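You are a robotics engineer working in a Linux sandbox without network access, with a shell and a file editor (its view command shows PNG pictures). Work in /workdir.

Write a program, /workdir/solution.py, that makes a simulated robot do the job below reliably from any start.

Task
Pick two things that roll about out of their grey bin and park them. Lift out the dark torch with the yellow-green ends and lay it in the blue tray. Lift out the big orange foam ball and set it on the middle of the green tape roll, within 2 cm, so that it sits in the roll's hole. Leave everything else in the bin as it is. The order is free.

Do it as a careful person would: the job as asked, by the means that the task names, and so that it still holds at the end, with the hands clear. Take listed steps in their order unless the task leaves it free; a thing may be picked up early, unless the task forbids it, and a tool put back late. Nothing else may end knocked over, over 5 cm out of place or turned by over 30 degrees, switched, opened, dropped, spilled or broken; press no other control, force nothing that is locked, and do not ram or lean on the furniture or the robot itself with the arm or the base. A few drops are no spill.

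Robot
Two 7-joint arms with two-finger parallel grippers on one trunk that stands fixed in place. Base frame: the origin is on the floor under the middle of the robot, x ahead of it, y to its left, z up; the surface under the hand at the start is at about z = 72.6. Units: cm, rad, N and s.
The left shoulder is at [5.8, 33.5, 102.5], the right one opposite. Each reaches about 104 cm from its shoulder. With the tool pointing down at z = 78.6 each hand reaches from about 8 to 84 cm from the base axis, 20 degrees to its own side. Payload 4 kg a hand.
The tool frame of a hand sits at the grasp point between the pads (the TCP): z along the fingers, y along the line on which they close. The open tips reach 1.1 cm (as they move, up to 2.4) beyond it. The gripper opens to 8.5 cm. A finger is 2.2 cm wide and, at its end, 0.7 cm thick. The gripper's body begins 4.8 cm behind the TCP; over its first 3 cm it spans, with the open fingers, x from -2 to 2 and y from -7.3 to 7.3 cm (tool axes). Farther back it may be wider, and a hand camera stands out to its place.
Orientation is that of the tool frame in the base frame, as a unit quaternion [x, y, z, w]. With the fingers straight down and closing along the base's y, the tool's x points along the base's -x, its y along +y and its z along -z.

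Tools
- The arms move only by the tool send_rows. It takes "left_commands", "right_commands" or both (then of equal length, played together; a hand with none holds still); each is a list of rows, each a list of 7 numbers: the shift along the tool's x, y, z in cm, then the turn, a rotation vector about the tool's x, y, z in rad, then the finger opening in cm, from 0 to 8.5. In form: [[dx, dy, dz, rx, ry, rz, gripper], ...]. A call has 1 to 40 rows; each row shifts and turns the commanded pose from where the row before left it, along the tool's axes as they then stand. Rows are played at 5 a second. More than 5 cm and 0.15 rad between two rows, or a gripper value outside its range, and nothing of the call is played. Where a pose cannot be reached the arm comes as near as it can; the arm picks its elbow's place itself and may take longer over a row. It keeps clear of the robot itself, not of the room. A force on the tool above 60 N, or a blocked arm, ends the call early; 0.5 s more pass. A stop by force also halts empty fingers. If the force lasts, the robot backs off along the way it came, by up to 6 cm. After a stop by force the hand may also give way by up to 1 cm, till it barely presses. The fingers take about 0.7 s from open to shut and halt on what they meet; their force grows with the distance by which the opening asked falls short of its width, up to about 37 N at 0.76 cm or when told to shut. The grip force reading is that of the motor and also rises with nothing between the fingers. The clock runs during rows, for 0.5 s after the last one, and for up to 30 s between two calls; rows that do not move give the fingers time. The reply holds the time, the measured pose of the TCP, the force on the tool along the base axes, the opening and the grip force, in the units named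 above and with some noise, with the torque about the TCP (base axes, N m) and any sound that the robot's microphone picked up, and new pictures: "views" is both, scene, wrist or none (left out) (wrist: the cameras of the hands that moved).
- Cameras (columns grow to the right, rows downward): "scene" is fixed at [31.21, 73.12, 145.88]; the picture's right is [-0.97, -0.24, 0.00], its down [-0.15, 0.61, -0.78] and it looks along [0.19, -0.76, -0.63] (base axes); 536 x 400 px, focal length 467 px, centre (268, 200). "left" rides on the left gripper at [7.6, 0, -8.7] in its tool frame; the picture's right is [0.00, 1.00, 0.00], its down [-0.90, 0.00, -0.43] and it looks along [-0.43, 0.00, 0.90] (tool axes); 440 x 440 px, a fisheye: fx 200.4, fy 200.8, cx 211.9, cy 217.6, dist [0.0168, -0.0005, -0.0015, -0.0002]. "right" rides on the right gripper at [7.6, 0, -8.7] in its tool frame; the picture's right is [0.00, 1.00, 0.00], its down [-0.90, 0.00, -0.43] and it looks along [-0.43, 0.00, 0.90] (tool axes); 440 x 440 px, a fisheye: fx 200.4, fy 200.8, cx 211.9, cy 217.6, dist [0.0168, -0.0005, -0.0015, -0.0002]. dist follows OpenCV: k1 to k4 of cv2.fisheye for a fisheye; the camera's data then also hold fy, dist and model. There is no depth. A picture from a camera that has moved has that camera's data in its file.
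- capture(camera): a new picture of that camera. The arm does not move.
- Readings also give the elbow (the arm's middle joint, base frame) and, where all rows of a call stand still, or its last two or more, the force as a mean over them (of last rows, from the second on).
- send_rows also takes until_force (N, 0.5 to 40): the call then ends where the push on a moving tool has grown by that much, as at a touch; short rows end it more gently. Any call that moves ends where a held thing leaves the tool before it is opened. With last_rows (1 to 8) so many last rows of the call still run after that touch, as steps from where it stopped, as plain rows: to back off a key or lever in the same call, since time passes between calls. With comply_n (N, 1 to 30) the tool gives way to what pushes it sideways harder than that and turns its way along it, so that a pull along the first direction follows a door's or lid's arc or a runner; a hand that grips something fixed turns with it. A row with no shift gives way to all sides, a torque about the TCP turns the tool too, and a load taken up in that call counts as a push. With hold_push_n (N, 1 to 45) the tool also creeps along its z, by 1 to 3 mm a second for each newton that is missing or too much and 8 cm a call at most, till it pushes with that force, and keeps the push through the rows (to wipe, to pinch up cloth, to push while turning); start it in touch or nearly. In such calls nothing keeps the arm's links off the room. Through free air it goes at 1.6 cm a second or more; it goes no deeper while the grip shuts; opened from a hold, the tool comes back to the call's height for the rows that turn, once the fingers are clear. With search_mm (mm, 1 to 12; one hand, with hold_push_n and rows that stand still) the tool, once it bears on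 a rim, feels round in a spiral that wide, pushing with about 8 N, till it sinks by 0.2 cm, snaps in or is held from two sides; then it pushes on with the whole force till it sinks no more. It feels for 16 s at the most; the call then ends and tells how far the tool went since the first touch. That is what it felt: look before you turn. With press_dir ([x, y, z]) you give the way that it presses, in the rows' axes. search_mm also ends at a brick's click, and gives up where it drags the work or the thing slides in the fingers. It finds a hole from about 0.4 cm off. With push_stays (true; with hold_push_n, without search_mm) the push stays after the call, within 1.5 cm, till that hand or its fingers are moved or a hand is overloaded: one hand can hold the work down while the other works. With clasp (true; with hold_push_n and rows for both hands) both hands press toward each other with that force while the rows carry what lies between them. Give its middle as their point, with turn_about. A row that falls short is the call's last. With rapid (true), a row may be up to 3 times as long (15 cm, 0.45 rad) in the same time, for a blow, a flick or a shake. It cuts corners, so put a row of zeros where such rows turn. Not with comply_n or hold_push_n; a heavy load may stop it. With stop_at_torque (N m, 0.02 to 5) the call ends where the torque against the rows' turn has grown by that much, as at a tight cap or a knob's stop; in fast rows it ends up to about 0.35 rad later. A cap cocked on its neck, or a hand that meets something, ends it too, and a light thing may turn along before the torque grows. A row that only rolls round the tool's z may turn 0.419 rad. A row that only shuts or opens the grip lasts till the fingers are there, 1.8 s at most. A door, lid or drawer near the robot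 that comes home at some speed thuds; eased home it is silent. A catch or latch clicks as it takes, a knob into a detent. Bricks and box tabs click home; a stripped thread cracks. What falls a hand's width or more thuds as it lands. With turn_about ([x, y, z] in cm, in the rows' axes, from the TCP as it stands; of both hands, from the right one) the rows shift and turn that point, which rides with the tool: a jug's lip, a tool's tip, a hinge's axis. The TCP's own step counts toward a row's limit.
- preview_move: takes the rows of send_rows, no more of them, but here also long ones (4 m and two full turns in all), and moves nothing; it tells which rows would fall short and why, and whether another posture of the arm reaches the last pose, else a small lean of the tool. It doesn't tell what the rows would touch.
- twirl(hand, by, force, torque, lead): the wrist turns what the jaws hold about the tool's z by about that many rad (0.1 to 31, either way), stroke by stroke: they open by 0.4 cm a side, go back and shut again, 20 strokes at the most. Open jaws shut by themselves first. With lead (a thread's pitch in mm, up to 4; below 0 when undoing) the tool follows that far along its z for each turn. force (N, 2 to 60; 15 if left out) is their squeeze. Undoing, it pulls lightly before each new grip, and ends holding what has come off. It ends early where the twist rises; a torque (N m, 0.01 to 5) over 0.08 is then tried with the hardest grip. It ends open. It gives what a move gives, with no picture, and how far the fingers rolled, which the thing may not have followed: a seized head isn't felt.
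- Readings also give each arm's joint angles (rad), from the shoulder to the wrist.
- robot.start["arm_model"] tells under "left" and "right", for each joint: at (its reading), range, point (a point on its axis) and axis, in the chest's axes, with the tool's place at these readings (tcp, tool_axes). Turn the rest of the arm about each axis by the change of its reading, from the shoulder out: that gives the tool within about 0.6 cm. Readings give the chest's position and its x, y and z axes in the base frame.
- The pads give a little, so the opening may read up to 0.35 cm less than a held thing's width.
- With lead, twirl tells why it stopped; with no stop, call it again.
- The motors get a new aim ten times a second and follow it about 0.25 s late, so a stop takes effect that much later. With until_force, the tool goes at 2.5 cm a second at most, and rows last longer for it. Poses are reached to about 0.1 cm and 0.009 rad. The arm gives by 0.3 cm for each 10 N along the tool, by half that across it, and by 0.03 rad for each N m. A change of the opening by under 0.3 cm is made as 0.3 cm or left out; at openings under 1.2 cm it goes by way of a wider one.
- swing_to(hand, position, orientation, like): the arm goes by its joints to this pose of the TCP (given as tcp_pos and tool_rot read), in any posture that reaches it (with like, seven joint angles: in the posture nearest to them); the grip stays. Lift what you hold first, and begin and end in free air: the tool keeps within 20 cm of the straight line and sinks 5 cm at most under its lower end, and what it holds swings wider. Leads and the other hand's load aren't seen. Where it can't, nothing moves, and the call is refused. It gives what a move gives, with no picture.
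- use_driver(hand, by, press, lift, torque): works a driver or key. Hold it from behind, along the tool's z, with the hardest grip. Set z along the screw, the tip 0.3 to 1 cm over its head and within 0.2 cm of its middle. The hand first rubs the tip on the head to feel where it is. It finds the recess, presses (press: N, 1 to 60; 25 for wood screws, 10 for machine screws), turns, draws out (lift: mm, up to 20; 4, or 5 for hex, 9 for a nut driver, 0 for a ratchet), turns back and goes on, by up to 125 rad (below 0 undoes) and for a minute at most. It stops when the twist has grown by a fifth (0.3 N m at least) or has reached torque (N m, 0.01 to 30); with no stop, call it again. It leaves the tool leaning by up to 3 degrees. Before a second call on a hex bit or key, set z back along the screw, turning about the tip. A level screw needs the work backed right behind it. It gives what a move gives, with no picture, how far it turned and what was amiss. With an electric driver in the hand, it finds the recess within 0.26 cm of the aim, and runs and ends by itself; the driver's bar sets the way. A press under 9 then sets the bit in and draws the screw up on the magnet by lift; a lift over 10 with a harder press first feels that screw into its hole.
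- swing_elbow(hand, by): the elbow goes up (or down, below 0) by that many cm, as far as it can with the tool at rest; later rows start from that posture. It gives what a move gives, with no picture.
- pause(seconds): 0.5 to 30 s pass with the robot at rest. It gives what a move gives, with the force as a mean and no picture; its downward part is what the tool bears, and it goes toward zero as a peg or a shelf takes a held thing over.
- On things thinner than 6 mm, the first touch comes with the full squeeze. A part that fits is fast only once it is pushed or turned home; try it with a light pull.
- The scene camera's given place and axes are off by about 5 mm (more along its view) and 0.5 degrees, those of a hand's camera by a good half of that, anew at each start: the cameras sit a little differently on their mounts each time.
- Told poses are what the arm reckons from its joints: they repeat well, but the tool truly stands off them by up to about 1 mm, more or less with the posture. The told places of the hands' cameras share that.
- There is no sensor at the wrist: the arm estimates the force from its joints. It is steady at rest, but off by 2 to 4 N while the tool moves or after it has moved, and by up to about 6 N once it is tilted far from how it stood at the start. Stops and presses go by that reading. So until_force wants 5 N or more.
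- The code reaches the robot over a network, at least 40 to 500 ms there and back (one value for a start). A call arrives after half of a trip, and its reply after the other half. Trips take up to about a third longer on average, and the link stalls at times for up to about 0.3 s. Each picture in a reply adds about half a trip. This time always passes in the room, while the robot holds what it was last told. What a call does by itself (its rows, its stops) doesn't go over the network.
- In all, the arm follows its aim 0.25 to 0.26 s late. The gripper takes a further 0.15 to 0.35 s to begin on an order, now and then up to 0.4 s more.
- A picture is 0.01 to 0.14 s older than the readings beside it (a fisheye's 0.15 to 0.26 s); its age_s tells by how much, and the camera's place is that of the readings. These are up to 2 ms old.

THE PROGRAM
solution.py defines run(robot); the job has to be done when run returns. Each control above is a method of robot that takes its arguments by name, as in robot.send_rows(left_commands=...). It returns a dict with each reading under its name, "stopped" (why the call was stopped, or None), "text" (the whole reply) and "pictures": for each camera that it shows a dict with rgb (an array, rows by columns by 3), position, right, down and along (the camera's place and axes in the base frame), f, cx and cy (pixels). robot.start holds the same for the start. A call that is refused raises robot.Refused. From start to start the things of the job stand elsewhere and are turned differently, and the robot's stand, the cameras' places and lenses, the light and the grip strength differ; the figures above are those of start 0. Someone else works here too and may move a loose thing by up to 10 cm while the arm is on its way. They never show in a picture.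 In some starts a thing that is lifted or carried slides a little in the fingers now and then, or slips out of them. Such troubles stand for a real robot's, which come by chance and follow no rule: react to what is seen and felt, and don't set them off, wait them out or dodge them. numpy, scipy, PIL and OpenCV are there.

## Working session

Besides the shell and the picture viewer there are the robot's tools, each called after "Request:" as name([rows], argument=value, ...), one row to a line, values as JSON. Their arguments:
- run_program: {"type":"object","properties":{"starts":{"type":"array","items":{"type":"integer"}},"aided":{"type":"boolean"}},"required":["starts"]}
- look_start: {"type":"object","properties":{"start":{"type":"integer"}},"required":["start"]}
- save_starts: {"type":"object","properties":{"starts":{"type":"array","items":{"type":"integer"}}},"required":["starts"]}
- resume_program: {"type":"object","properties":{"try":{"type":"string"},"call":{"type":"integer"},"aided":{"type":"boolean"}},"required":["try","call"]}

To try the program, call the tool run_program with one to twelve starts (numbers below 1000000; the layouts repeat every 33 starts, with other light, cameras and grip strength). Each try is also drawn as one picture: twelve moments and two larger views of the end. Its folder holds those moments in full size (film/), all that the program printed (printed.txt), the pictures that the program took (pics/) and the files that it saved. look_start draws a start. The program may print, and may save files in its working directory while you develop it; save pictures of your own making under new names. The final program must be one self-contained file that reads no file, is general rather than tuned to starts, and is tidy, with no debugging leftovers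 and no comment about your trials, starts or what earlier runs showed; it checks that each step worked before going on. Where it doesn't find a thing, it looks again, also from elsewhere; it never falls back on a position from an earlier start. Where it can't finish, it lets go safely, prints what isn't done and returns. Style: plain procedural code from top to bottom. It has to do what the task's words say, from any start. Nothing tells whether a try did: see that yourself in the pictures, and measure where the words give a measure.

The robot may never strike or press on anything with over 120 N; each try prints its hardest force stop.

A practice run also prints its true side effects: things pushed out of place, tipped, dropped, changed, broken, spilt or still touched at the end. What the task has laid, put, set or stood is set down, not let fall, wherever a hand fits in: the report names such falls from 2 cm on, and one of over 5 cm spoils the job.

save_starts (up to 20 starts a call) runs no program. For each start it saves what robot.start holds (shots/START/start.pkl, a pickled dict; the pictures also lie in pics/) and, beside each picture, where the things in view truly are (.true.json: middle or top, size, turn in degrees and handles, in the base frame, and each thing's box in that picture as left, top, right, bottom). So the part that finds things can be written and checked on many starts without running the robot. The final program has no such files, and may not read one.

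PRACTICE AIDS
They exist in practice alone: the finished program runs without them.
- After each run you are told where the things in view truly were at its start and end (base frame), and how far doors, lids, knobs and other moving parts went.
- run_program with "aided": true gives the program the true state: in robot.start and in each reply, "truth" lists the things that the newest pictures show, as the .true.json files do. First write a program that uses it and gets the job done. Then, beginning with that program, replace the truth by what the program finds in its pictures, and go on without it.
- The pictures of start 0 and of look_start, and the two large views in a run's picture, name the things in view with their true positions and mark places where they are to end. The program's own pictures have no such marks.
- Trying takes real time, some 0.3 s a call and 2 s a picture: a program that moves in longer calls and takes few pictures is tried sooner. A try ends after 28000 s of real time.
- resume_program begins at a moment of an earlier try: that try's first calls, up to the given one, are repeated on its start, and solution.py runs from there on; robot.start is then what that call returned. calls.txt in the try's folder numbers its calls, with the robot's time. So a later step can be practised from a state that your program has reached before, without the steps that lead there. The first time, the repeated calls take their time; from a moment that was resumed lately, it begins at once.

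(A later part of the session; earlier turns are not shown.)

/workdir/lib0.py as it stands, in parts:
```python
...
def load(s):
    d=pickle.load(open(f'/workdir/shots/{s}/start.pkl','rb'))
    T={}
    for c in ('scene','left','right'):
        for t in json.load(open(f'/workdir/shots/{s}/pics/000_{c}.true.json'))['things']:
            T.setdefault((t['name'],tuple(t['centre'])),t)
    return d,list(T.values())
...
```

Request:
run_program(starts=[23,24,25,26,27,28,29,30,31,32])

```text
start 23: the program ran to its end; ended at 163 s after 102 calls; force stops 0; side effects: none; picture: runs/019_start23/film.png
truly, at the start (base frame, cm): torch middle [65.7, 18.0, 75.3], turned -4.0 degrees; sorting tray middle [33.8, 31.8, 74.0], turned -32.0 degrees; big foam ball middle [88.8, -17.5, 76.3], turned -72.0 degrees; insulating tape middle [35.3, 8.5, 72.9], turned 88.0 degrees; toy block middle [53.4, 18.2, 74.5], turned -62.0 degrees; stacking cup middle [57.0, -13.0, 75.1], turned -90.0 degrees; pill bottle lid middle [53.3, 9.5, 77.7], turned 110.0 degrees; pill bottle middle [53.3, 9.5, 75.5], turned 110.0 degrees; sleeved eraser middle [61.5, -1.5, 73.6], turned -40.0 degrees; long toy block middle [67.5, -14.5, 74.5], turned -75.0 degrees; marker cap middle [73.9, -7.2, 73.9], turned 158.0 degrees; small eraser middle [78.4, 20.3, 73.7], turned -86.0 degrees; small pale toy block middle [81.7, 20.1, 74.3], turned -82.0 degrees; marker middle [75.9, -2.5, 73.7], turned 158.0 degrees
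truly, at the end (base frame, cm): torch middle [34.4, 31.7, 74.7], turned 60.0 degrees; sorting tray middle [33.8, 31.8, 74.0], turned -32.0 degrees; big foam ball middle [35.3, 8.5, 76.7], turned -89.0 degrees; insulating tape middle [35.3, 8.5, 72.9], turned 88.0 degrees; clip box middle [50.5, -57.2, 73.3], turned -10.0 degrees; long toy block middle [53.0, -49.0, 73.5], turned -65.0 degrees; torch button middle [34.2, 34.5, 76.0], slid to -0.0 (shut 0.0, open 0.2); kitchen scale tare button middle [51.4, -77.0, 73.9], slid to -0.0 (shut 0.0, open 0.2); kitchen scale middle [60.0, -71.5, 72.9], turned -90.0 degrees; checker board middle [67.5, -50.0, 72.5], turned -86.0 degrees
truly, parts that move: kitchen scale tare button slides from 0 (shut) to 2 (open) mm: -0 at the start, -0 to -0 on the way, -0 at the end; torch button slides from 0 (shut) to 2 (open) mm: -0 at the start, -0 to -0 on the way, -0 at the end; tape measure tab slides from 0 (shut) to 110 (open) mm: -0 at the start, -0 to -0 on the way, -0 at the end; peg jaw turns from 0 (shut) to 22 (open) degrees: -0 at the start, -0 to -0 on the way, -0 at the end
The torch is not in the fingers.
The torch is not in the fingers.
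Done: the torch is in the blue tray.
Done: the ball is in the hole of the green tape roll.

start 24: the program ran to its end; ended at 134 s after 78 calls; force stops 0; side effects: none; picture: runs/019_start24/film.png
truly, at the start (base frame, cm): torch middle [65.7, 18.0, 75.3], turned -4.0 degrees; sorting tray middle [32.7, 24.7, 74.0], turned -175.0 degrees; big foam ball middle [85.9, -14.6, 76.3], turned 45.0 degrees; insulating tape middle [41.4, 3.2, 72.9], turned 3.0 degrees; toy block middle [53.4, 18.2, 74.5], turned -62.0 degrees; pill bottle lid middle [53.3, 9.5, 77.7], turned 110.0 degrees; pill bottle middle [53.3, 9.5, 75.5], turned 110.0 degrees; stacking cup middle [57.0, -13.0, 75.1], turned -90.0 degrees; small eraser middle [78.4, 20.3, 73.7], turned -86.0 degrees; sleeved eraser middle [61.5, -1.5, 73.6], turned -40.0 degrees; long toy block middle [67.5, -14.5, 74.5], turned -75.0 degrees; small pale toy block middle [81.7, 20.1, 74.3], turned -82.0 degrees; tape measure middle [81.6, 11.9, 74.9], turned -10.0 degrees
truly, at the end (base frame, cm): torch middle [32.5, 24.6, 74.7], turned -56.0 degrees; sorting tray middle [32.7, 24.7, 74.0], turned -175.0 degrees; big foam ball middle [41.4, 3.2, 76.7], turned 62.0 degrees; insulating tape middle [41.4, 3.2, 72.9], turned 3.0 degrees; clip box middle [50.5, -57.2, 73.3], turned -10.0 degrees; long toy block middle [53.0, -49.0, 73.5], turned -65.0 degrees; kitchen scale tare button middle [51.4, -77.0, 73.9], slid to -0.0 (shut 0.0, open 0.2); kitchen scale middle [60.0, -71.5, 72.9], turned -90.0 degrees; torch button middle [33.3, 22.5, 76.7], slid to -0.0 (shut 0.0, open 0.2); checker board middle [67.5, -50.0, 72.5], turned -86.0 degrees
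truly, parts that move: kitchen scale tare button slides from 0 (shut) to 2 (open) mm: -0 at the start, -0 to -0 on the way, -0 at the end; torch button slides from 0 (shut) to 2 (open) mm: -0 at the start, -0 to -0 on the way, -0 at the end; tape measure tab slides from 0 (shut) to 110 (open) mm: -0 at the start, -0 to -0 on the way, -0 at the end; peg jaw turns from 0 (shut) to 22 (open) degrees: -0 at the start, -0 to -0 on the way, -0 at the end
Done: the torch is in the blue tray.
Done: the ball is in the hole of the green tape roll.

start 25: the program ran to its end; ended at 135 s after 82 calls; force stops 0; side effects: none; picture: runs/019_start25/film.png
truly, at the start (base frame, cm): torch middle [65.7, 13.0, 75.3], turned -4.0 degrees; sorting tray middle [35.5, 32.1, 74.0], turned -173.0 degrees; big foam ball middle [82.4, -20.0, 76.3], turned -115.0 degrees; insulating tape middle [23.7, 3.6, 72.9], turned 126.0 degrees; pill bottle lid middle [53.3, 4.5, 77.7], turned 110.0 degrees; toy block middle [53.4, 13.2, 74.5], turned -62.0 degrees; stacking cup middle [57.0, -18.0, 75.1], turned -90.0 degrees; pill bottle middle [53.3, 4.5, 75.5], turned 110.0 degrees; sleeved eraser middle [61.5, -6.5, 73.6], turned -40.0 degrees; long toy block middle [67.5, -19.5, 74.5], turned -75.0 degrees; marker cap middle [73.9, -12.2, 73.9], turned 158.0 degrees; marker middle [75.9, -7.5, 73.7], turned 158.0 degrees; small eraser middle [78.4, 15.3, 73.7], turned -86.0 degrees
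truly, at the end (base frame, cm): torch middle [35.1, 32.0, 74.7], turned -73.0 degrees; sorting tray middle [35.5, 32.1, 74.0], turned -173.0 degrees; big foam ball middle [23.7, 3.6, 76.7], turned -117.0 degrees; insulating tape middle [23.7, 3.6, 72.9], turned 126.0 degrees; clip box middle [50.5, -62.2, 73.3], turned -10.0 degrees; long toy block middle [53.0, -54.0, 73.5], turned -65.0 degrees; torch button middle [35.2, 29.7, 76.7], slid to -0.0 (shut 0.0, open 0.2); kitchen scale tare button middle [51.4, -82.0, 73.9], slid to -0.0 (shut 0.0, open 0.2); checker board middle [67.5, -55.0, 72.5], turned -86.0 degrees; kitchen scale middle [60.0, -76.5, 72.9], turned -90.0 degrees
truly, parts that move: kitchen scale tare button slides from 0 (shut) to 2 (open) mm: -0 at the start, -0 to -0 on the way, -0 at the end; torch button slides from 0 (shut) to 2 (open) mm: -0 at the start, -0 to -0 on the way, -0 at the end; tape measure tab slides from 0 (shut) to 110 (open) mm: -0 at the start, -0 to -0 on the way, -0 at the end; peg jaw turns from 0 (shut) to 22 (open) degrees: -0 at the start, -0 to -0 on the way, -0 at the end
Done: the torch is in the blue tray.
Done: the ball is in the hole of the green tape roll.

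start 26: the program ran to its end; ended at 138 s after 78 calls; force stops 0; side effects: none; picture: runs/019_start26/film.png
truly, at the start (base frame, cm): torch middle [65.7, 18.0, 75.3], turned -4.0 degrees; sorting tray middle [32.1, 37.0, 74.0], turned 33.0 degrees; big foam ball middle [81.7, -15.5, 76.3], turned -28.0 degrees; insulating tape middle [27.9, -20.2, 72.9], turned -4.0 degrees; stacking cup middle [57.0, -13.0, 75.1], turned -90.0 degrees; toy block middle [53.4, 18.2, 74.5], turned -62.0 degrees; pill bottle lid middle [53.3, 9.5, 77.7], turned 110.0 degrees; sleeved eraser middle [61.5, -1.5, 73.6], turned -40.0 degrees; pill bottle middle [53.3, 9.5, 75.5], turned 110.0 degrees; long toy block middle [67.5, -14.5, 74.5], turned -75.0 degrees; small eraser middle [78.4, 20.3, 73.7], turned -86.0 degrees; marker cap middle [73.9, -7.2, 73.9], turned 158.0 degrees
truly, at the end (base frame, cm): torch middle [32.1, 36.7, 74.7], turned -46.0 degrees; sorting tray middle [32.1, 37.0, 74.0], turned 33.0 degrees; big foam ball middle [27.8, -20.2, 76.7], turned 15.0 degrees; insulating tape middle [27.8, -20.2, 72.9], turned -4.0 degrees; clip box middle [50.5, -57.2, 73.3], turned -10.0 degrees; torch button middle [33.2, 34.7, 76.7], slid to -0.0 (shut 0.0, open 0.2); long toy block middle [53.0, -49.0, 73.5], turned -65.0 degrees; kitchen scale tare button middle [51.4, -77.0, 73.9], slid to -0.0 (shut 0.0, open 0.2); kitchen scale middle [60.0, -71.5, 72.9], turned -90.0 degrees; checker board middle [67.5, -50.0, 72.5], turned -86.0 degrees
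truly, parts that move: kitchen scale tare button slides from 0 (shut) to 2 (open) mm: -0 at the start, -0 to -0 on the way, -0 at the end; torch button slides from 0 (shut) to 2 (open) mm: -0 at the start, -0 to -0 on the way, -0 at the end; tape measure tab slides from 0 (shut) to 110 (open) mm: -0 at the start, -0 to -0 on the way, -0 at the end; peg jaw turns from 0 (shut) to 22 (open) degrees: -0 at the start, -0 to -0 on the way, -0 at the end
Done: the torch is in the blue tray.
Done: the ball is in the hole of the green tape roll.

start 27: the program ran to its end; ended at 130 s after 78 calls; force stops 0; side effects: none; picture: runs/019_start27/film.png
truly, at the start (base frame, cm): torch middle [70.7, 18.0, 75.3], turned -4.0 degrees; sorting tray middle [38.5, 19.2, 74.0], turned 175.0 degrees; big foam ball middle [84.7, -16.5, 76.3], turned -64.0 degrees; insulating tape middle [31.9, -12.2, 72.9], turned -107.0 degrees; stacking cup middle [62.0, -13.0, 75.1], turned -90.0 degrees; pill bottle lid middle [58.3, 9.5, 77.7], turned 110.0 degrees; toy block middle [58.4, 18.2, 74.5], turned -62.0 degrees; long toy block middle [72.5, -14.5, 74.5], turned -75.0 degrees; sleeved eraser middle [66.5, -1.5, 73.6], turned -40.0 degrees; pill bottle middle [58.3, 9.5, 75.5], turned 110.0 degrees; torch button middle [72.8, 17.2, 77.3], slid to -0.0 (shut 0.0, open 0.2); marker cap middle [78.9, -7.2, 73.9], turned 158.0 degrees; marker middle [80.9, -2.5, 73.7], turned 158.0 degrees; long toy block middle [58.0, -49.0, 73.5], turned -65.0 degrees; small eraser middle [83.4, 20.3, 73.7], turned -86.0 degrees
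truly, at the end (base frame, cm): torch middle [38.7, 19.1, 74.7], turned -76.0 degrees; sorting tray middle [38.5, 19.2, 74.0], turned 175.0 degrees; big foam ball middle [31.9, -12.3, 76.7], turned -68.0 degrees; insulating tape middle [31.9, -12.3, 72.9], turned -107.0 degrees; clip box middle [55.5, -57.2, 73.3], turned -10.0 degrees; long toy block middle [58.0, -49.0, 73.5], turned -65.0 degrees; kitchen scale tare button middle [56.4, -77.0, 73.9], slid to -0.0 (shut 0.0, open 0.2); kitchen scale middle [65.0, -71.5, 72.9], turned -90.0 degrees
truly, parts that move: torch button slides from 0 (shut) to 2 (open) mm: -0 at the start, -0 to -0 on the way, -0 at the end; kitchen scale tare button slides from 0 (shut) to 2 (open) mm: -0 at the start, -0 to -0 on the way, -0 at the end; tape measure tab slides from 0 (shut) to 110 (open) mm: -0 at the start, -0 to -0 on the way, -0 at the end; peg jaw turns from 0 (shut) to 22 (open) degrees: -0 at the start, -0 to -0 on the way, -0 at the end
Done: the torch is in the blue tray.
Done: the ball is in the hole of the green tape roll.

start 28: the program ran to its end; ended at 145 s after 78 calls; force stops 0; side effects: none; picture: runs/019_start28/film.png
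truly, at the start (base frame, cm): torch middle [70.7, 23.0, 75.3], turned -4.0 degrees; sorting tray middle [36.5, 30.4, 74.0], turned 136.0 degrees; big foam ball middle [80.6, -12.1, 76.3], turned -156.0 degrees; insulating tape middle [30.7, -22.8, 72.9], turned 111.0 degrees; pill bottle lid middle [58.3, 14.5, 77.7], turned 110.0 degrees; pill bottle middle [58.3, 14.5, 75.5], turned 110.0 degrees; toy block middle [58.4, 23.2, 74.5], turned -62.0 degrees; stacking cup middle [62.0, -8.0, 75.1], turned -90.0 degrees; sleeved eraser middle [66.5, 3.5, 73.6], turned -40.0 degrees; long toy block middle [72.5, -9.5, 74.5], turned -75.0 degrees; long toy block middle [58.0, -44.0, 73.5], turned -65.0 degrees; marker cap middle [78.9, -2.2, 73.9], turned 158.0 degrees
truly, at the end (base frame, cm): torch middle [36.6, 30.4, 74.7], turned 35.0 degrees; sorting tray middle [36.5, 30.4, 74.0], turned 136.0 degrees; big foam ball middle [30.7, -22.8, 76.7], turned -74.0 degrees; insulating tape middle [30.7, -22.8, 72.9], turned 111.0 degrees; clip box middle [55.5, -52.2, 73.3], turned -10.0 degrees; torch button middle [38.7, 31.2, 76.7], slid to -0.0 (shut 0.0, open 0.2); long toy block middle [58.0, -44.0, 73.5], turned -65.0 degrees; kitchen scale tare button middle [56.4, -72.0, 73.9], slid to -0.0 (shut 0.0, open 0.2); kitchen scale middle [65.0, -66.5, 72.9], turned -90.0 degrees
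truly, parts that move: kitchen scale tare button slides from 0 (shut) to 2 (open) mm: -0 at the start, -0 to -0 on the way, -0 at the end; torch button slides from 0 (shut) to 2 (open) mm: -0 at the start, -0 to -0 on the way, -0 at the end; tape measure tab slides from 0 (shut) to 110 (open) mm: -0 at the start, -0 to -0 on the way, -0 at the end; peg jaw turns from 0 (shut) to 22 (open) degrees: -0 at the start, -0 to -0 on the way, -0 at the end
Done: the torch is in the blue tray.
Done: the ball is in the hole of the green tape roll.

start 29: the program ran to its end; ended at 137 s after 78 calls; force stops 0; side effects: none; picture: runs/019_start29/film.png
truly, at the start (base frame, cm): torch middle [65.7, 13.0, 75.3], turned -4.0 degrees; sorting tray middle [28.4, 13.4, 74.0], turned 174.0 degrees; big foam ball middle [75.8, -22.5, 76.3], turned -166.0 degrees; insulating tape middle [30.4, -41.3, 72.9], turned 63.0 degrees; pill bottle lid middle [53.3, 4.5, 77.7], turned 110.0 degrees; pill bottle middle [53.3, 4.5, 75.5], turned 110.0 degrees; toy block middle [53.4, 13.2, 74.5], turned -62.0 degrees; long toy block middle [53.0, -54.0, 73.5], turned -65.0 degrees; stacking cup middle [57.0, -18.0, 75.1], turned -90.0 degrees; long toy block middle [67.5, -19.5, 74.5], turned -75.0 degrees; torch button middle [67.8, 12.2, 77.3], slid to -0.0 (shut 0.0, open 0.2); checker board middle [67.5, -55.0, 72.5], turned -86.0 degrees; clip box middle [50.5, -62.2, 73.3], turned -10.0 degrees; sleeved eraser middle [61.5, -6.5, 73.6], turned -40.0 degrees; marker cap middle [73.9, -12.2, 73.9], turned 158.0 degrees
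truly, at the end (base frame, cm): torch middle [28.3, 13.4, 74.7], turned -86.0 degrees; sorting tray middle [28.4, 13.4, 74.0], turned 174.0 degrees; big foam ball middle [30.4, -41.3, 76.7], turned -135.0 degrees; insulating tape middle [30.4, -41.3, 72.9], turned 63.0 degrees; clip box middle [50.5, -62.2, 73.3], turned -10.0 degrees; long toy block middle [53.0, -54.0, 73.5], turned -65.0 degrees; kitchen scale tare button middle [51.4, -82.0, 73.9], slid to -0.0 (shut 0.0, open 0.2); checker board middle [67.5, -55.0, 72.5], turned -86.0 degrees; kitchen scale middle [60.0, -76.5, 72.9], turned -90.0 degrees
truly, parts that move: torch button slides from 0 (shut) to 2 (open) mm: -0 at the start, -0 to -0 on the way, -0 at the end; kitchen scale tare button slides from 0 (shut) to 2 (open) mm: -0 at the start, -0 to -0 on the way, -0 at the end; tape measure tab slides from 0 (shut) to 110 (open) mm: -0 at the start, -0 to -0 on the way, -0 at the end; peg jaw turns from 0 (shut) to 22 (open) degrees: -0 at the start, -0 to -0 on the way, -0 at the end
Done: the torch is in the blue tray.
Done: the ball is in the hole of the green tape roll.

start 30: the program ran to its end; ended at 145 s after 78 calls; force stops 0; side effects: none; picture: runs/019_start30/film.png
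truly, at the start (base frame, cm): torch middle [65.7, 18.0, 75.3], turned -4.0 degrees; sorting tray middle [33.5, 31.5, 74.0], turned -167.0 degrees; big foam ball middle [85.5, -15.2, 76.3], turned 170.0 degrees; insulating tape middle [26.9, -10.2, 72.9], turned 150.0 degrees; stacking cup middle [57.0, -13.0, 75.1], turned -90.0 degrees; sleeved eraser middle [61.5, -1.5, 73.6], turned -40.0 degrees; long toy block middle [67.5, -14.5, 74.5], turned -75.0 degrees; pill bottle lid middle [53.3, 9.5, 77.7], turned 110.0 degrees; pill bottle middle [53.3, 9.5, 75.5], turned 110.0 degrees; marker cap middle [73.9, -7.2, 73.9], turned 158.0 degrees; marker middle [75.9, -2.5, 73.7], turned 158.0 degrees; toy block middle [53.4, 18.2, 74.5], turned -62.0 degrees; peg jaw middle [85.3, 1.9, 73.4], turned to -0.0 degrees (shut 0.0, open 22.0); tape measure middle [81.5, 11.9, 74.9], turned -10.0 degrees; clothes peg middle [86.0, 2.4, 73.4], turned -65.0 degrees; toothbrush middle [89.0, -0.5, 73.7], turned -87.0 degrees
truly, at the end (base frame, cm): torch middle [33.1, 31.4, 74.7], turned -67.0 degrees; sorting tray middle [33.5, 31.5, 74.0], turned -167.0 degrees; big foam ball middle [26.9, -10.2, 76.7], turned -141.0 degrees; insulating tape middle [26.9, -10.2, 72.9], turned 150.0 degrees; clip box middle [50.5, -57.2, 73.3], turned -10.0 degrees; long toy block middle [53.0, -49.0, 73.5], turned -65.0 degrees; torch button middle [33.4, 29.2, 76.7], slid to -0.0 (shut 0.0, open 0.2); kitchen scale tare button middle [51.4, -77.0, 73.9], slid to -0.0 (shut 0.0, open 0.2); kitchen scale middle [60.0, -71.5, 72.9], turned -90.0 degrees; checker board middle [67.5, -50.0, 72.5], turned -86.0 degrees
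truly, parts that move: peg jaw turns from 0 (shut) to 22 (open) degrees: -0 at the start, -0 to -0 on the way, -0 at the end; kitchen scale tare button slides from 0 (shut) to 2 (open) mm: -0 at the start, -0 to -0 on the way, -0 at the end; torch button slides from 0 (shut) to 2 (open) mm: -0 at the start, -0 to -0 on the way, -0 at the end; tape measure tab slides from 0 (shut) to 110 (open) mm: -0 at the start, -0 to -0 on the way, -0 at the end
Done: the torch is in the blue tray.
Done: the ball is in the hole of the green tape roll.

start 31: the program ran to its end; ended at 139 s after 78 calls; force stops 0; side effects: none; picture: runs/019_start31/film.png
truly, at the start (base frame, cm): torch middle [65.7, 23.0, 75.3], turned -4.0 degrees; sorting tray middle [35.2, 38.7, 74.0], turned -20.0 degrees; big foam ball middle [89.1, -10.8, 76.3], turned -74.0 degrees; insulating tape middle [27.3, -24.1, 72.9], turned 53.0 degrees; stacking cup middle [57.0, -8.0, 75.1], turned -90.0 degrees; pill bottle lid middle [53.3, 14.5, 77.7], turned 110.0 degrees; toy block middle [53.4, 23.2, 74.5], turned -62.0 degrees; long toy block middle [67.5, -9.5, 74.5], turned -75.0 degrees; pill bottle middle [53.3, 14.5, 75.5], turned 110.0 degrees; sleeved eraser middle [61.5, 3.5, 73.6], turned -40.0 degrees; torch button middle [67.8, 22.2, 77.3], slid to -0.0 (shut 0.0, open 0.2); marker cap middle [73.9, -2.2, 73.9], turned 158.0 degrees; marker middle [75.9, 2.5, 73.7], turned 158.0 degrees; long toy block middle [53.0, -44.0, 73.5], turned -65.0 degrees; small eraser middle [78.4, 25.3, 73.7], turned -86.0 degrees; small pale toy block middle [81.7, 25.1, 74.3], turned -82.0 degrees
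truly, at the end (base frame, cm): torch middle [35.3, 38.6, 74.7], turned 81.0 degrees; sorting tray middle [35.2, 38.7, 74.0], turned -20.0 degrees; big foam ball middle [27.3, -24.1, 76.7], turned -36.0 degrees; insulating tape middle [27.3, -24.1, 72.9], turned 53.0 degrees; torch button middle [36.3, 40.7, 76.7], slid to -0.0 (shut 0.0, open 0.2); clip box middle [50.5, -52.2, 73.3], turned -10.0 degrees; long toy block middle [53.0, -44.0, 73.5], turned -65.0 degrees; kitchen scale tare button middle [51.4, -72.0, 73.9], slid to -0.0 (shut 0.0, open 0.2); kitchen scale middle [60.0, -66.5, 72.9], turned -90.0 degrees; checker board middle [67.5, -45.0, 72.5], turned -86.0 degrees; toy block middle [53.4, 23.2, 74.5], turned -62.0 degrees
truly, parts that move: torch button slides from 0 (shut) to 2 (open) mm: -0 at the start, -0 to -0 on the way, -0 at the end; kitchen scale tare button slides from 0 (shut) to 2 (open) mm: -0 at the start, -0 to -0 on the way, -0 at the end; tape measure tab slides from 0 (shut) to 110 (open) mm: -0 at the start, -0 to -0 on the way, -0 at the end; peg jaw turns from 0 (shut) to 22 (open) degrees: -0 at the start, -0 to -0 on the way, -0 at the end
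Done: the torch is in the blue tray.
Done: the ball is in the hole of the green tape roll.

start 32: the program ran to its end; ended at 138 s after 78 calls; force stops 0; side effects: none; picture: runs/019_start32/film.png
truly, at the start (base frame, cm): torch middle [65.7, 18.0, 75.3], turned -4.0 degrees; sorting tray middle [35.0, 35.2, 74.0], turned 81.0 degrees; big foam ball middle [78.6, -17.9, 76.3], turned 3.0 degrees; insulating tape middle [31.0, -38.8, 72.9], turned -115.0 degrees; pill bottle lid middle [53.3, 9.5, 77.7], turned 110.0 degrees; toy block middle [53.4, 18.2, 74.5], turned -62.0 degrees; pill bottle middle [53.3, 9.5, 75.5], turned 110.0 degrees; stacking cup middle [57.0, -13.0, 75.1], turned -90.0 degrees; long toy block middle [67.5, -14.5, 74.5], turned -75.0 degrees; sleeved eraser middle [61.5, -1.5, 73.6], turned -40.0 degrees; small eraser middle [78.4, 20.3, 73.7], turned -86.0 degrees
truly, at the end (base frame, cm): torch middle [35.0, 35.2, 74.7], turned 2.0 degrees; sorting tray middle [35.0, 35.2, 74.0], turned 81.0 degrees; big foam ball middle [30.7, -39.0, 76.7], turned -135.0 degrees; insulating tape middle [30.7, -39.0, 72.9], turned -115.0 degrees; clip box middle [50.5, -57.2, 73.3], turned -10.0 degrees; torch button middle [37.2, 34.7, 76.7], slid to -0.0 (shut 0.0, open 0.2); long toy block middle [53.0, -49.0, 73.5], turned -65.0 degrees; kitchen scale tare button middle [51.4, -77.0, 73.9], slid to -0.0 (shut 0.0, open 0.2); kitchen scale middle [60.0, -71.5, 72.9], turned -90.0 degrees; checker board middle [67.5, -50.0, 72.5], turned -86.0 degrees
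truly, parts that move: torch button slides from 0 (shut) to 2 (open) mm: -0 at the start, -0 to -0 on the way, -0 at the end; tape measure tab slides from 0 (shut) to 110 (open) mm: -0 at the start, -0 to -0 on the way, -0 at the end; peg jaw turns from 0 (shut) to 22 (open) degrees: -0 at the start, -0 to -0 on the way, -0 at the end; kitchen scale tare button slides from 0 (shut) to 2 (open) mm: -0 at the start, -0 to -0 on the way, -0 at the end
Done: the torch is in the blue tray.
Done: the ball is in the hole of the green tape roll.
```

View /workdir/runs/019_start23/film.png

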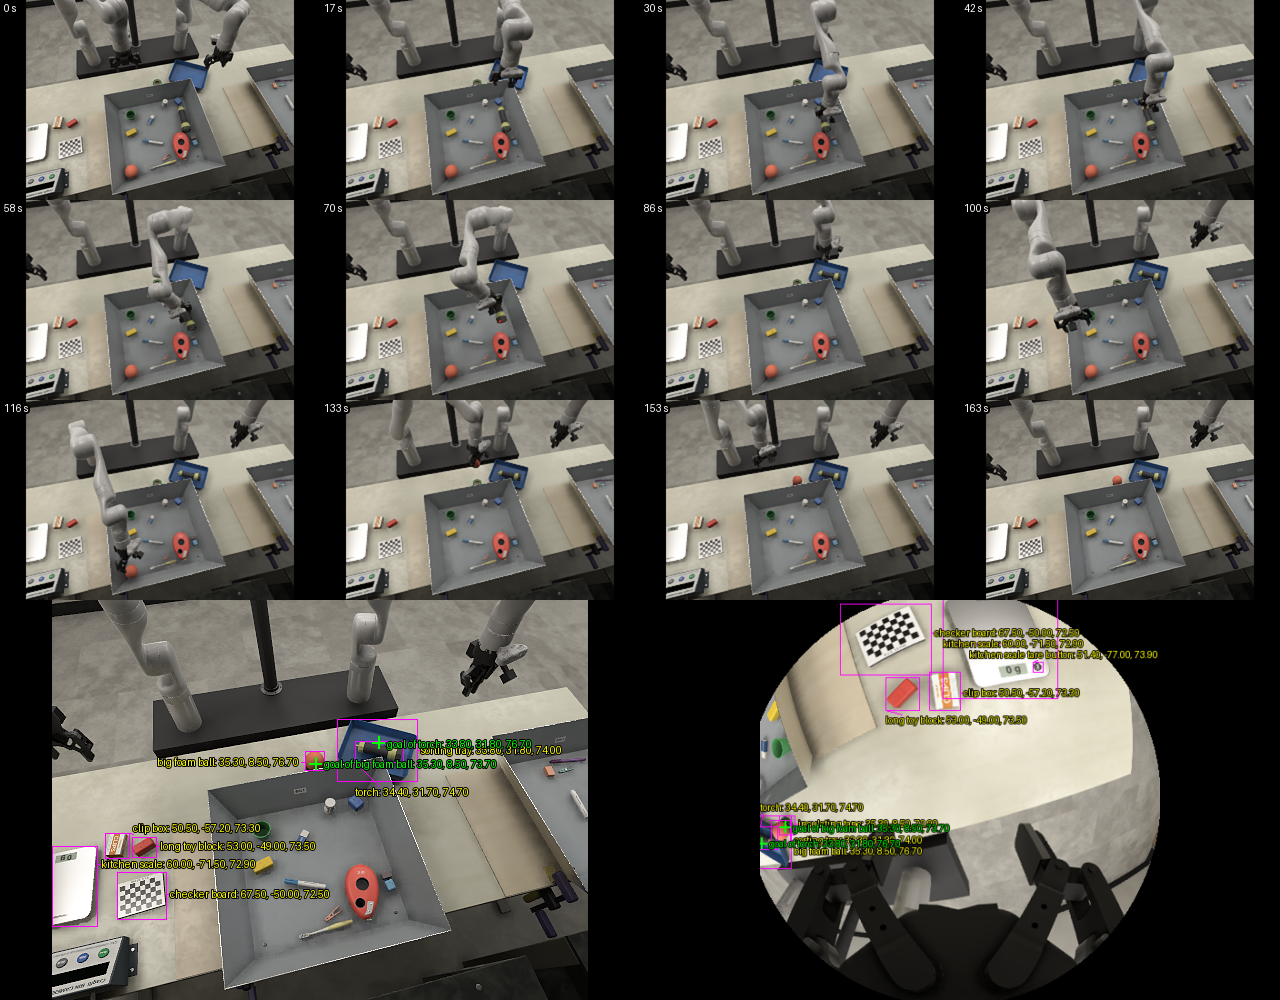

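```bash
cd /workdir; head -45 runs/019_start23/calls.txt | cut -c1-200; ls runs/019_start23/film; grep -lE "left the tool|thud|click" runs/019*/calls.txt; md5sum solution.py final_v1.py
```

```text
1 4.1 s preview_move
2 10.7 s send_rows
3 10.8 s preview_move
4 17.2 s send_rows
5 17.3 s capture
6 19.3 s preview_move
7 20.7 s send_rows
8 20.8 s preview_move
9 22.6 s send_rows
10 22.8 s capture
11 23.6 s preview_move
12 29.5 s send_rows
13 29.6 s capture
14 33.7 s send_rows
15 33.8 s capture
16 36.6 s send_rows
17 36.7 s capture
18 39.0 s send_rows
19 39.1 s capture
20 40.9 s send_rows
21 42.1 s send_rows
22 42.1 s preview_move
23 44.1 s send_rows
24 44.2 s capture
25 45.4 s preview_move
26 47.0 s send_rows
27 47.1 s preview_move
28 49.3 s send_rows
29 49.4 s capture
30 50.0 s preview_move
31 51.4 s send_rows
32 57.8 s send_rows
33 57.9 s capture
34 61.8 s send_rows
35 61.9 s capture
36 64.6 s send_rows
37 64.7 s capture
38 67.0 s send_rows
39 67.1 s capture
40 69.6 s send_rows
41 69.7 s capture
42 70.0 s preview_move
43 70.1 s preview_move
44 73.7 s send_rows
45 73.8 s capture
00_0s.png
01_17s.png
02_30s.png
03_42s.png
04_58s.png
05_70s.png
06_86s.png
07_100s.png
08_116s.png
09_133s.png
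10_153s.png
11_163s.png
5bbde7e6ead1337db49feb7a052e6cb8  solution.py
5bbde7e6ead1337db49feb7a052e6cb8  final_v1.py
```

```bash
cd /workdir; sed -n 40,68p runs/019_start23/calls.txt | tr '\n' ';'; echo; ls runs/019_start23/pics | grep png | tr '\n' ' '; cat runs/019_start23/printed.txt
```

```text
40 69.6 s send_rows;41 69.7 s capture;42 70.0 s preview_move;43 70.1 s preview_move;44 73.7 s send_rows;45 73.8 s capture;46 74.6 s preview_move;47 79.5 s send_rows;48 79.6 s capture;49 83.9 s send_rows;50 86.0 s send_rows;51 86.1 s preview_move;52 89.3 s send_rows;53 89.4 s capture;54 91.0 s preview_move;55 92.8 s send_rows;56 93.0 s capture;57 93.9 s preview_move;58 96.5 s send_rows;59 96.6 s preview_move;60 100.4 s send_rows;61 100.5 s capture;62 102.1 s preview_move;63 102.2 s preview_move;64 105.4 s send_rows;65 105.5 s capture;66 106.6 s preview_move;67 106.7 s preview_move;68 108.3 s send_rows;
000_left.png 000_right.png 000_scene.png 007_left.png 013_left.png 017_left.png 019_left.png 022_left.png 024_left.png 030_left.png 036_left.png 041_left.png 043_left.png 046_left.png 048_left.png 050_left.png 055_left.png 059_left.png 065_left.png 069_left.png 075_right.png 079_right.png 084_right.png 088_right.png 090_right.png 093_right.png 095_right.png 097_right.png 102_right.png 105_right.png 108_right.png 115_right.png 120_left.png The torch is not in the fingers.
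The torch is not in the fingers.
Done: the torch is in the blue tray.
Done: the ball is in the hole of the green tape roll.
```

```bash
cd /workdir/runs/019_start23/pics; python3 - <<'EOF'
import cv2,json,numpy as np
L=[]
for n in ('019','024','050','055','059','065','069','120'):
    im=cv2.imread(n+'_left.png'); j=json.load(open(n+'_left.json'))
    print(n,j.get('position'),j.get('t'))
    cv2.putText(im,n,(5,25),0,0.8,(0,255,255),2);L.append(im)
cv2.imwrite('/tmp/a.png',np.vstack([np.hstack(L[:4]),np.hstack(L[4:])]))
EOF
```

```text
019 [74.42, 17.62, 85.2] None
024 [74.39, 17.54, 89.75] None
050 [71.89, 7.78, 100.87] None
055 [39.5, 32.73, 102.36] None
059 [38.79, 34.16, 93.68] None
065 [37.78, 31.55, 111.71] None
069 [37.66, 31.89, 102.56] None
120 [37.72, 31.99, 102.67] None
```

View /tmp/a.png

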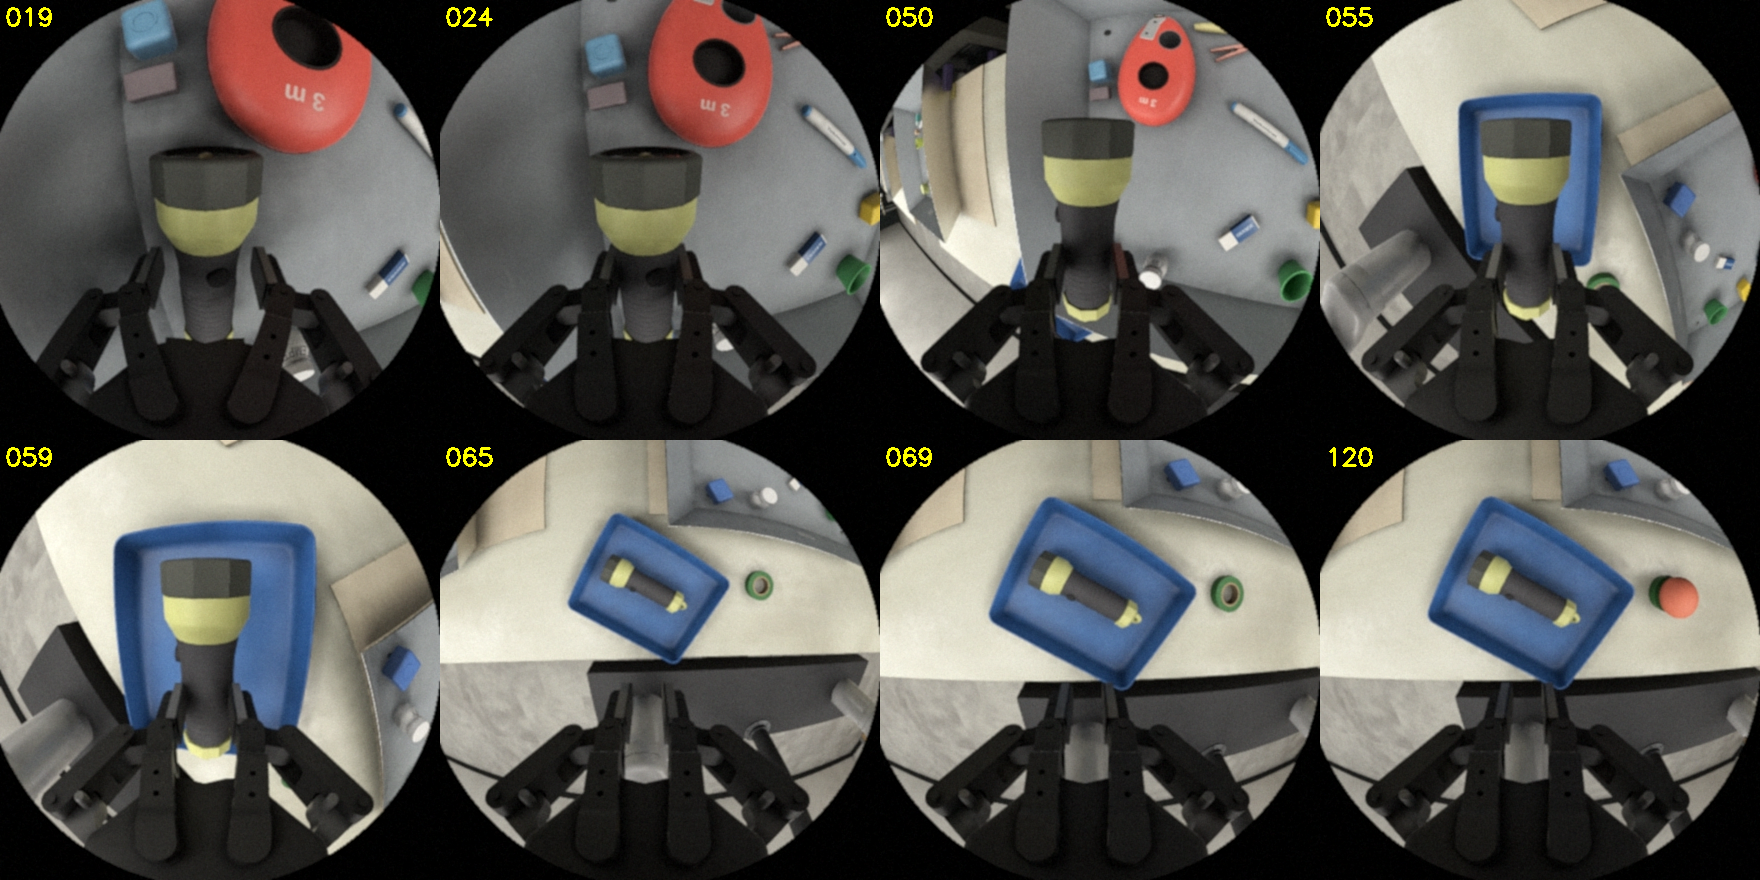

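```bash
cd /workdir/runs; python3 - <<'EOF'
import cv2,glob,numpy as np
A=[];B=[]
for s in range(23,33):
    for L,h in ((A,'left'),(B,'right')):
        im=cv2.imread(sorted(glob.glob(f'019_start{s}/pics/*_{h}.png'))[-1])[20:330,40:400].copy()
        cv2.putText(im,str(s),(5,25),0,0.8,(0,0,255),2);L.append(im)
cv2.imwrite('/tmp/a.png',np.vstack([np.hstack(x) for x in (A[:5],B[:5],A[5:],B[5:])]))
EOF
cd ..; cmp solution.py final_v1.py && grep -n "^import\|^from" solution.py
```

```text
7:from types import SimpleNamespace
9:import cv2
10:import numpy as np
11:from scipy.ndimage import map_coordinates
12:from scipy.optimize import least_squares
13:from scipy.spatial.transform import Rotation
```

View /tmp/a.png

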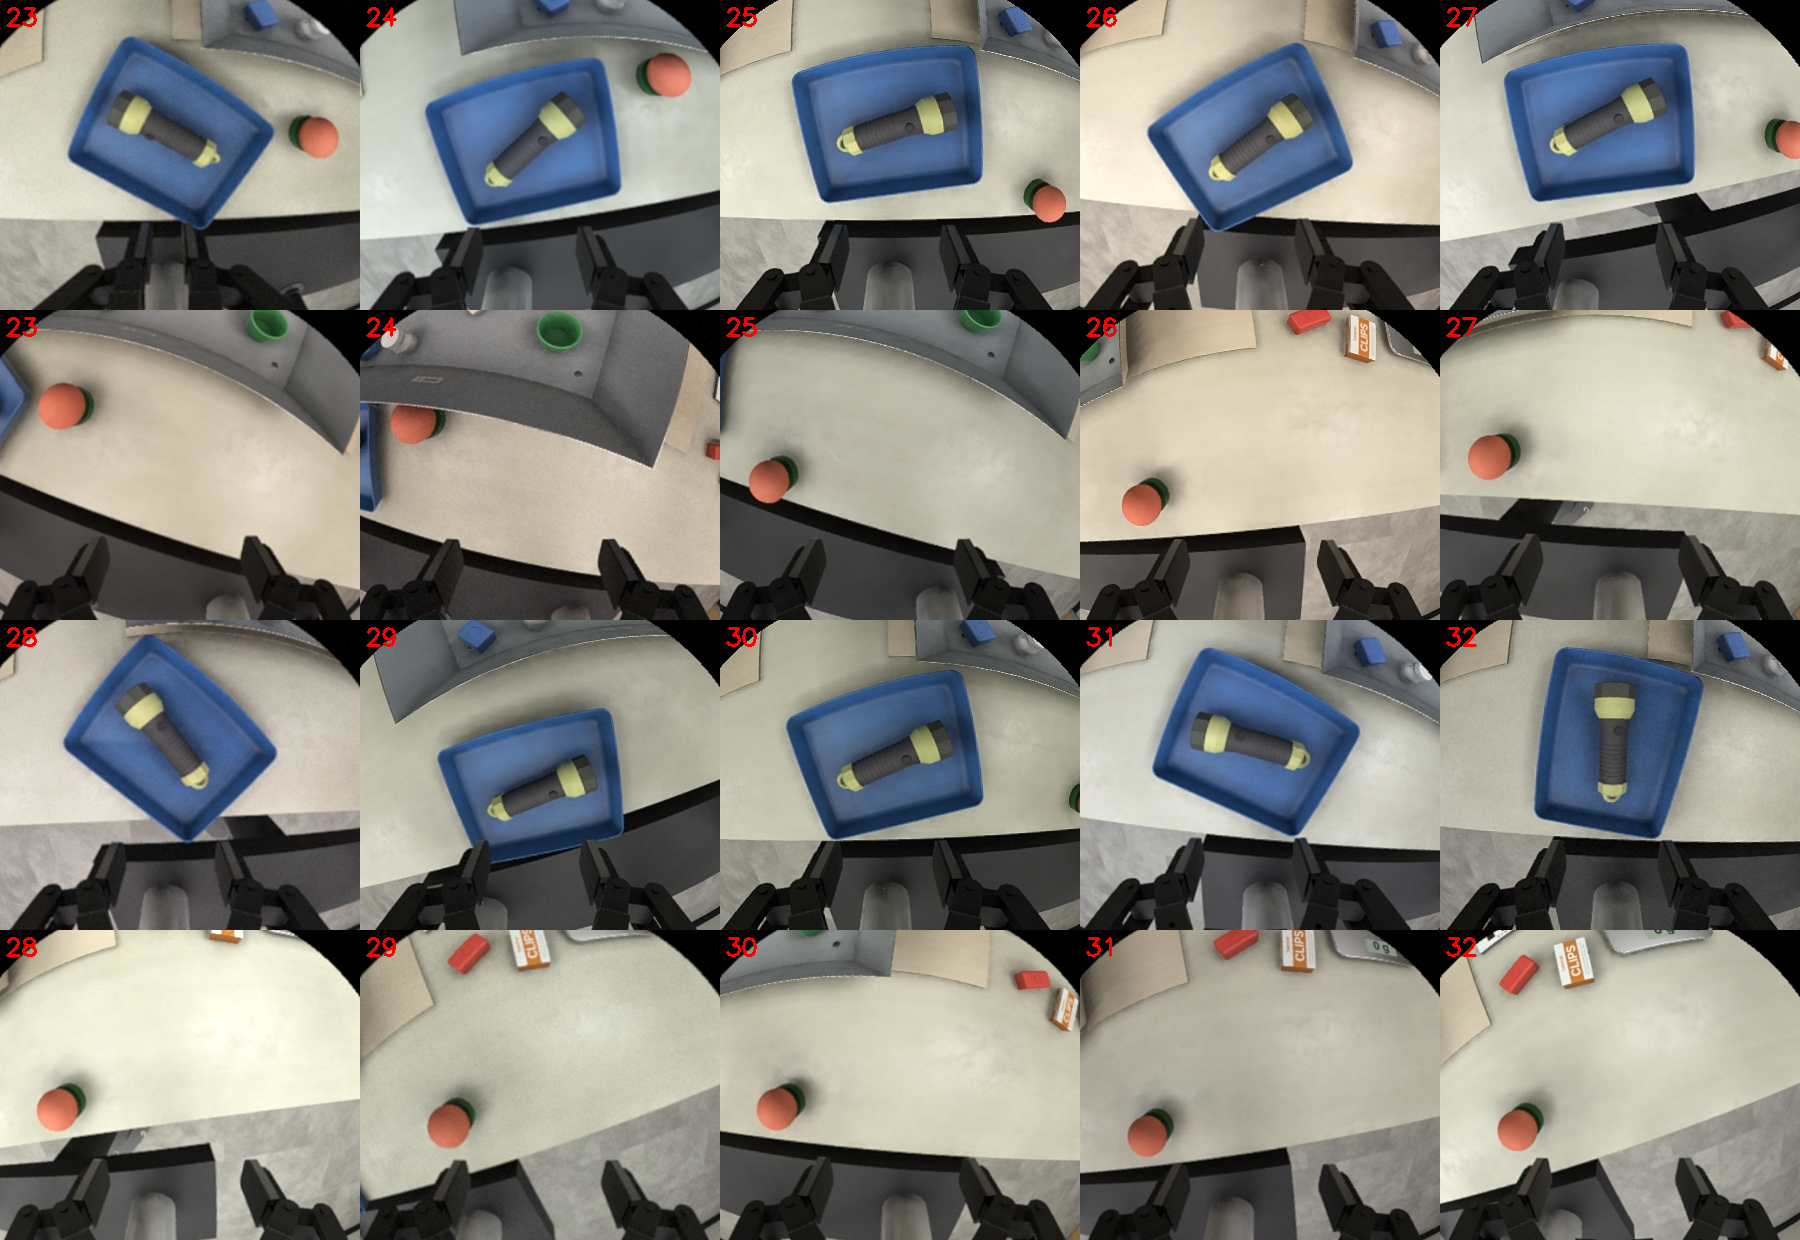

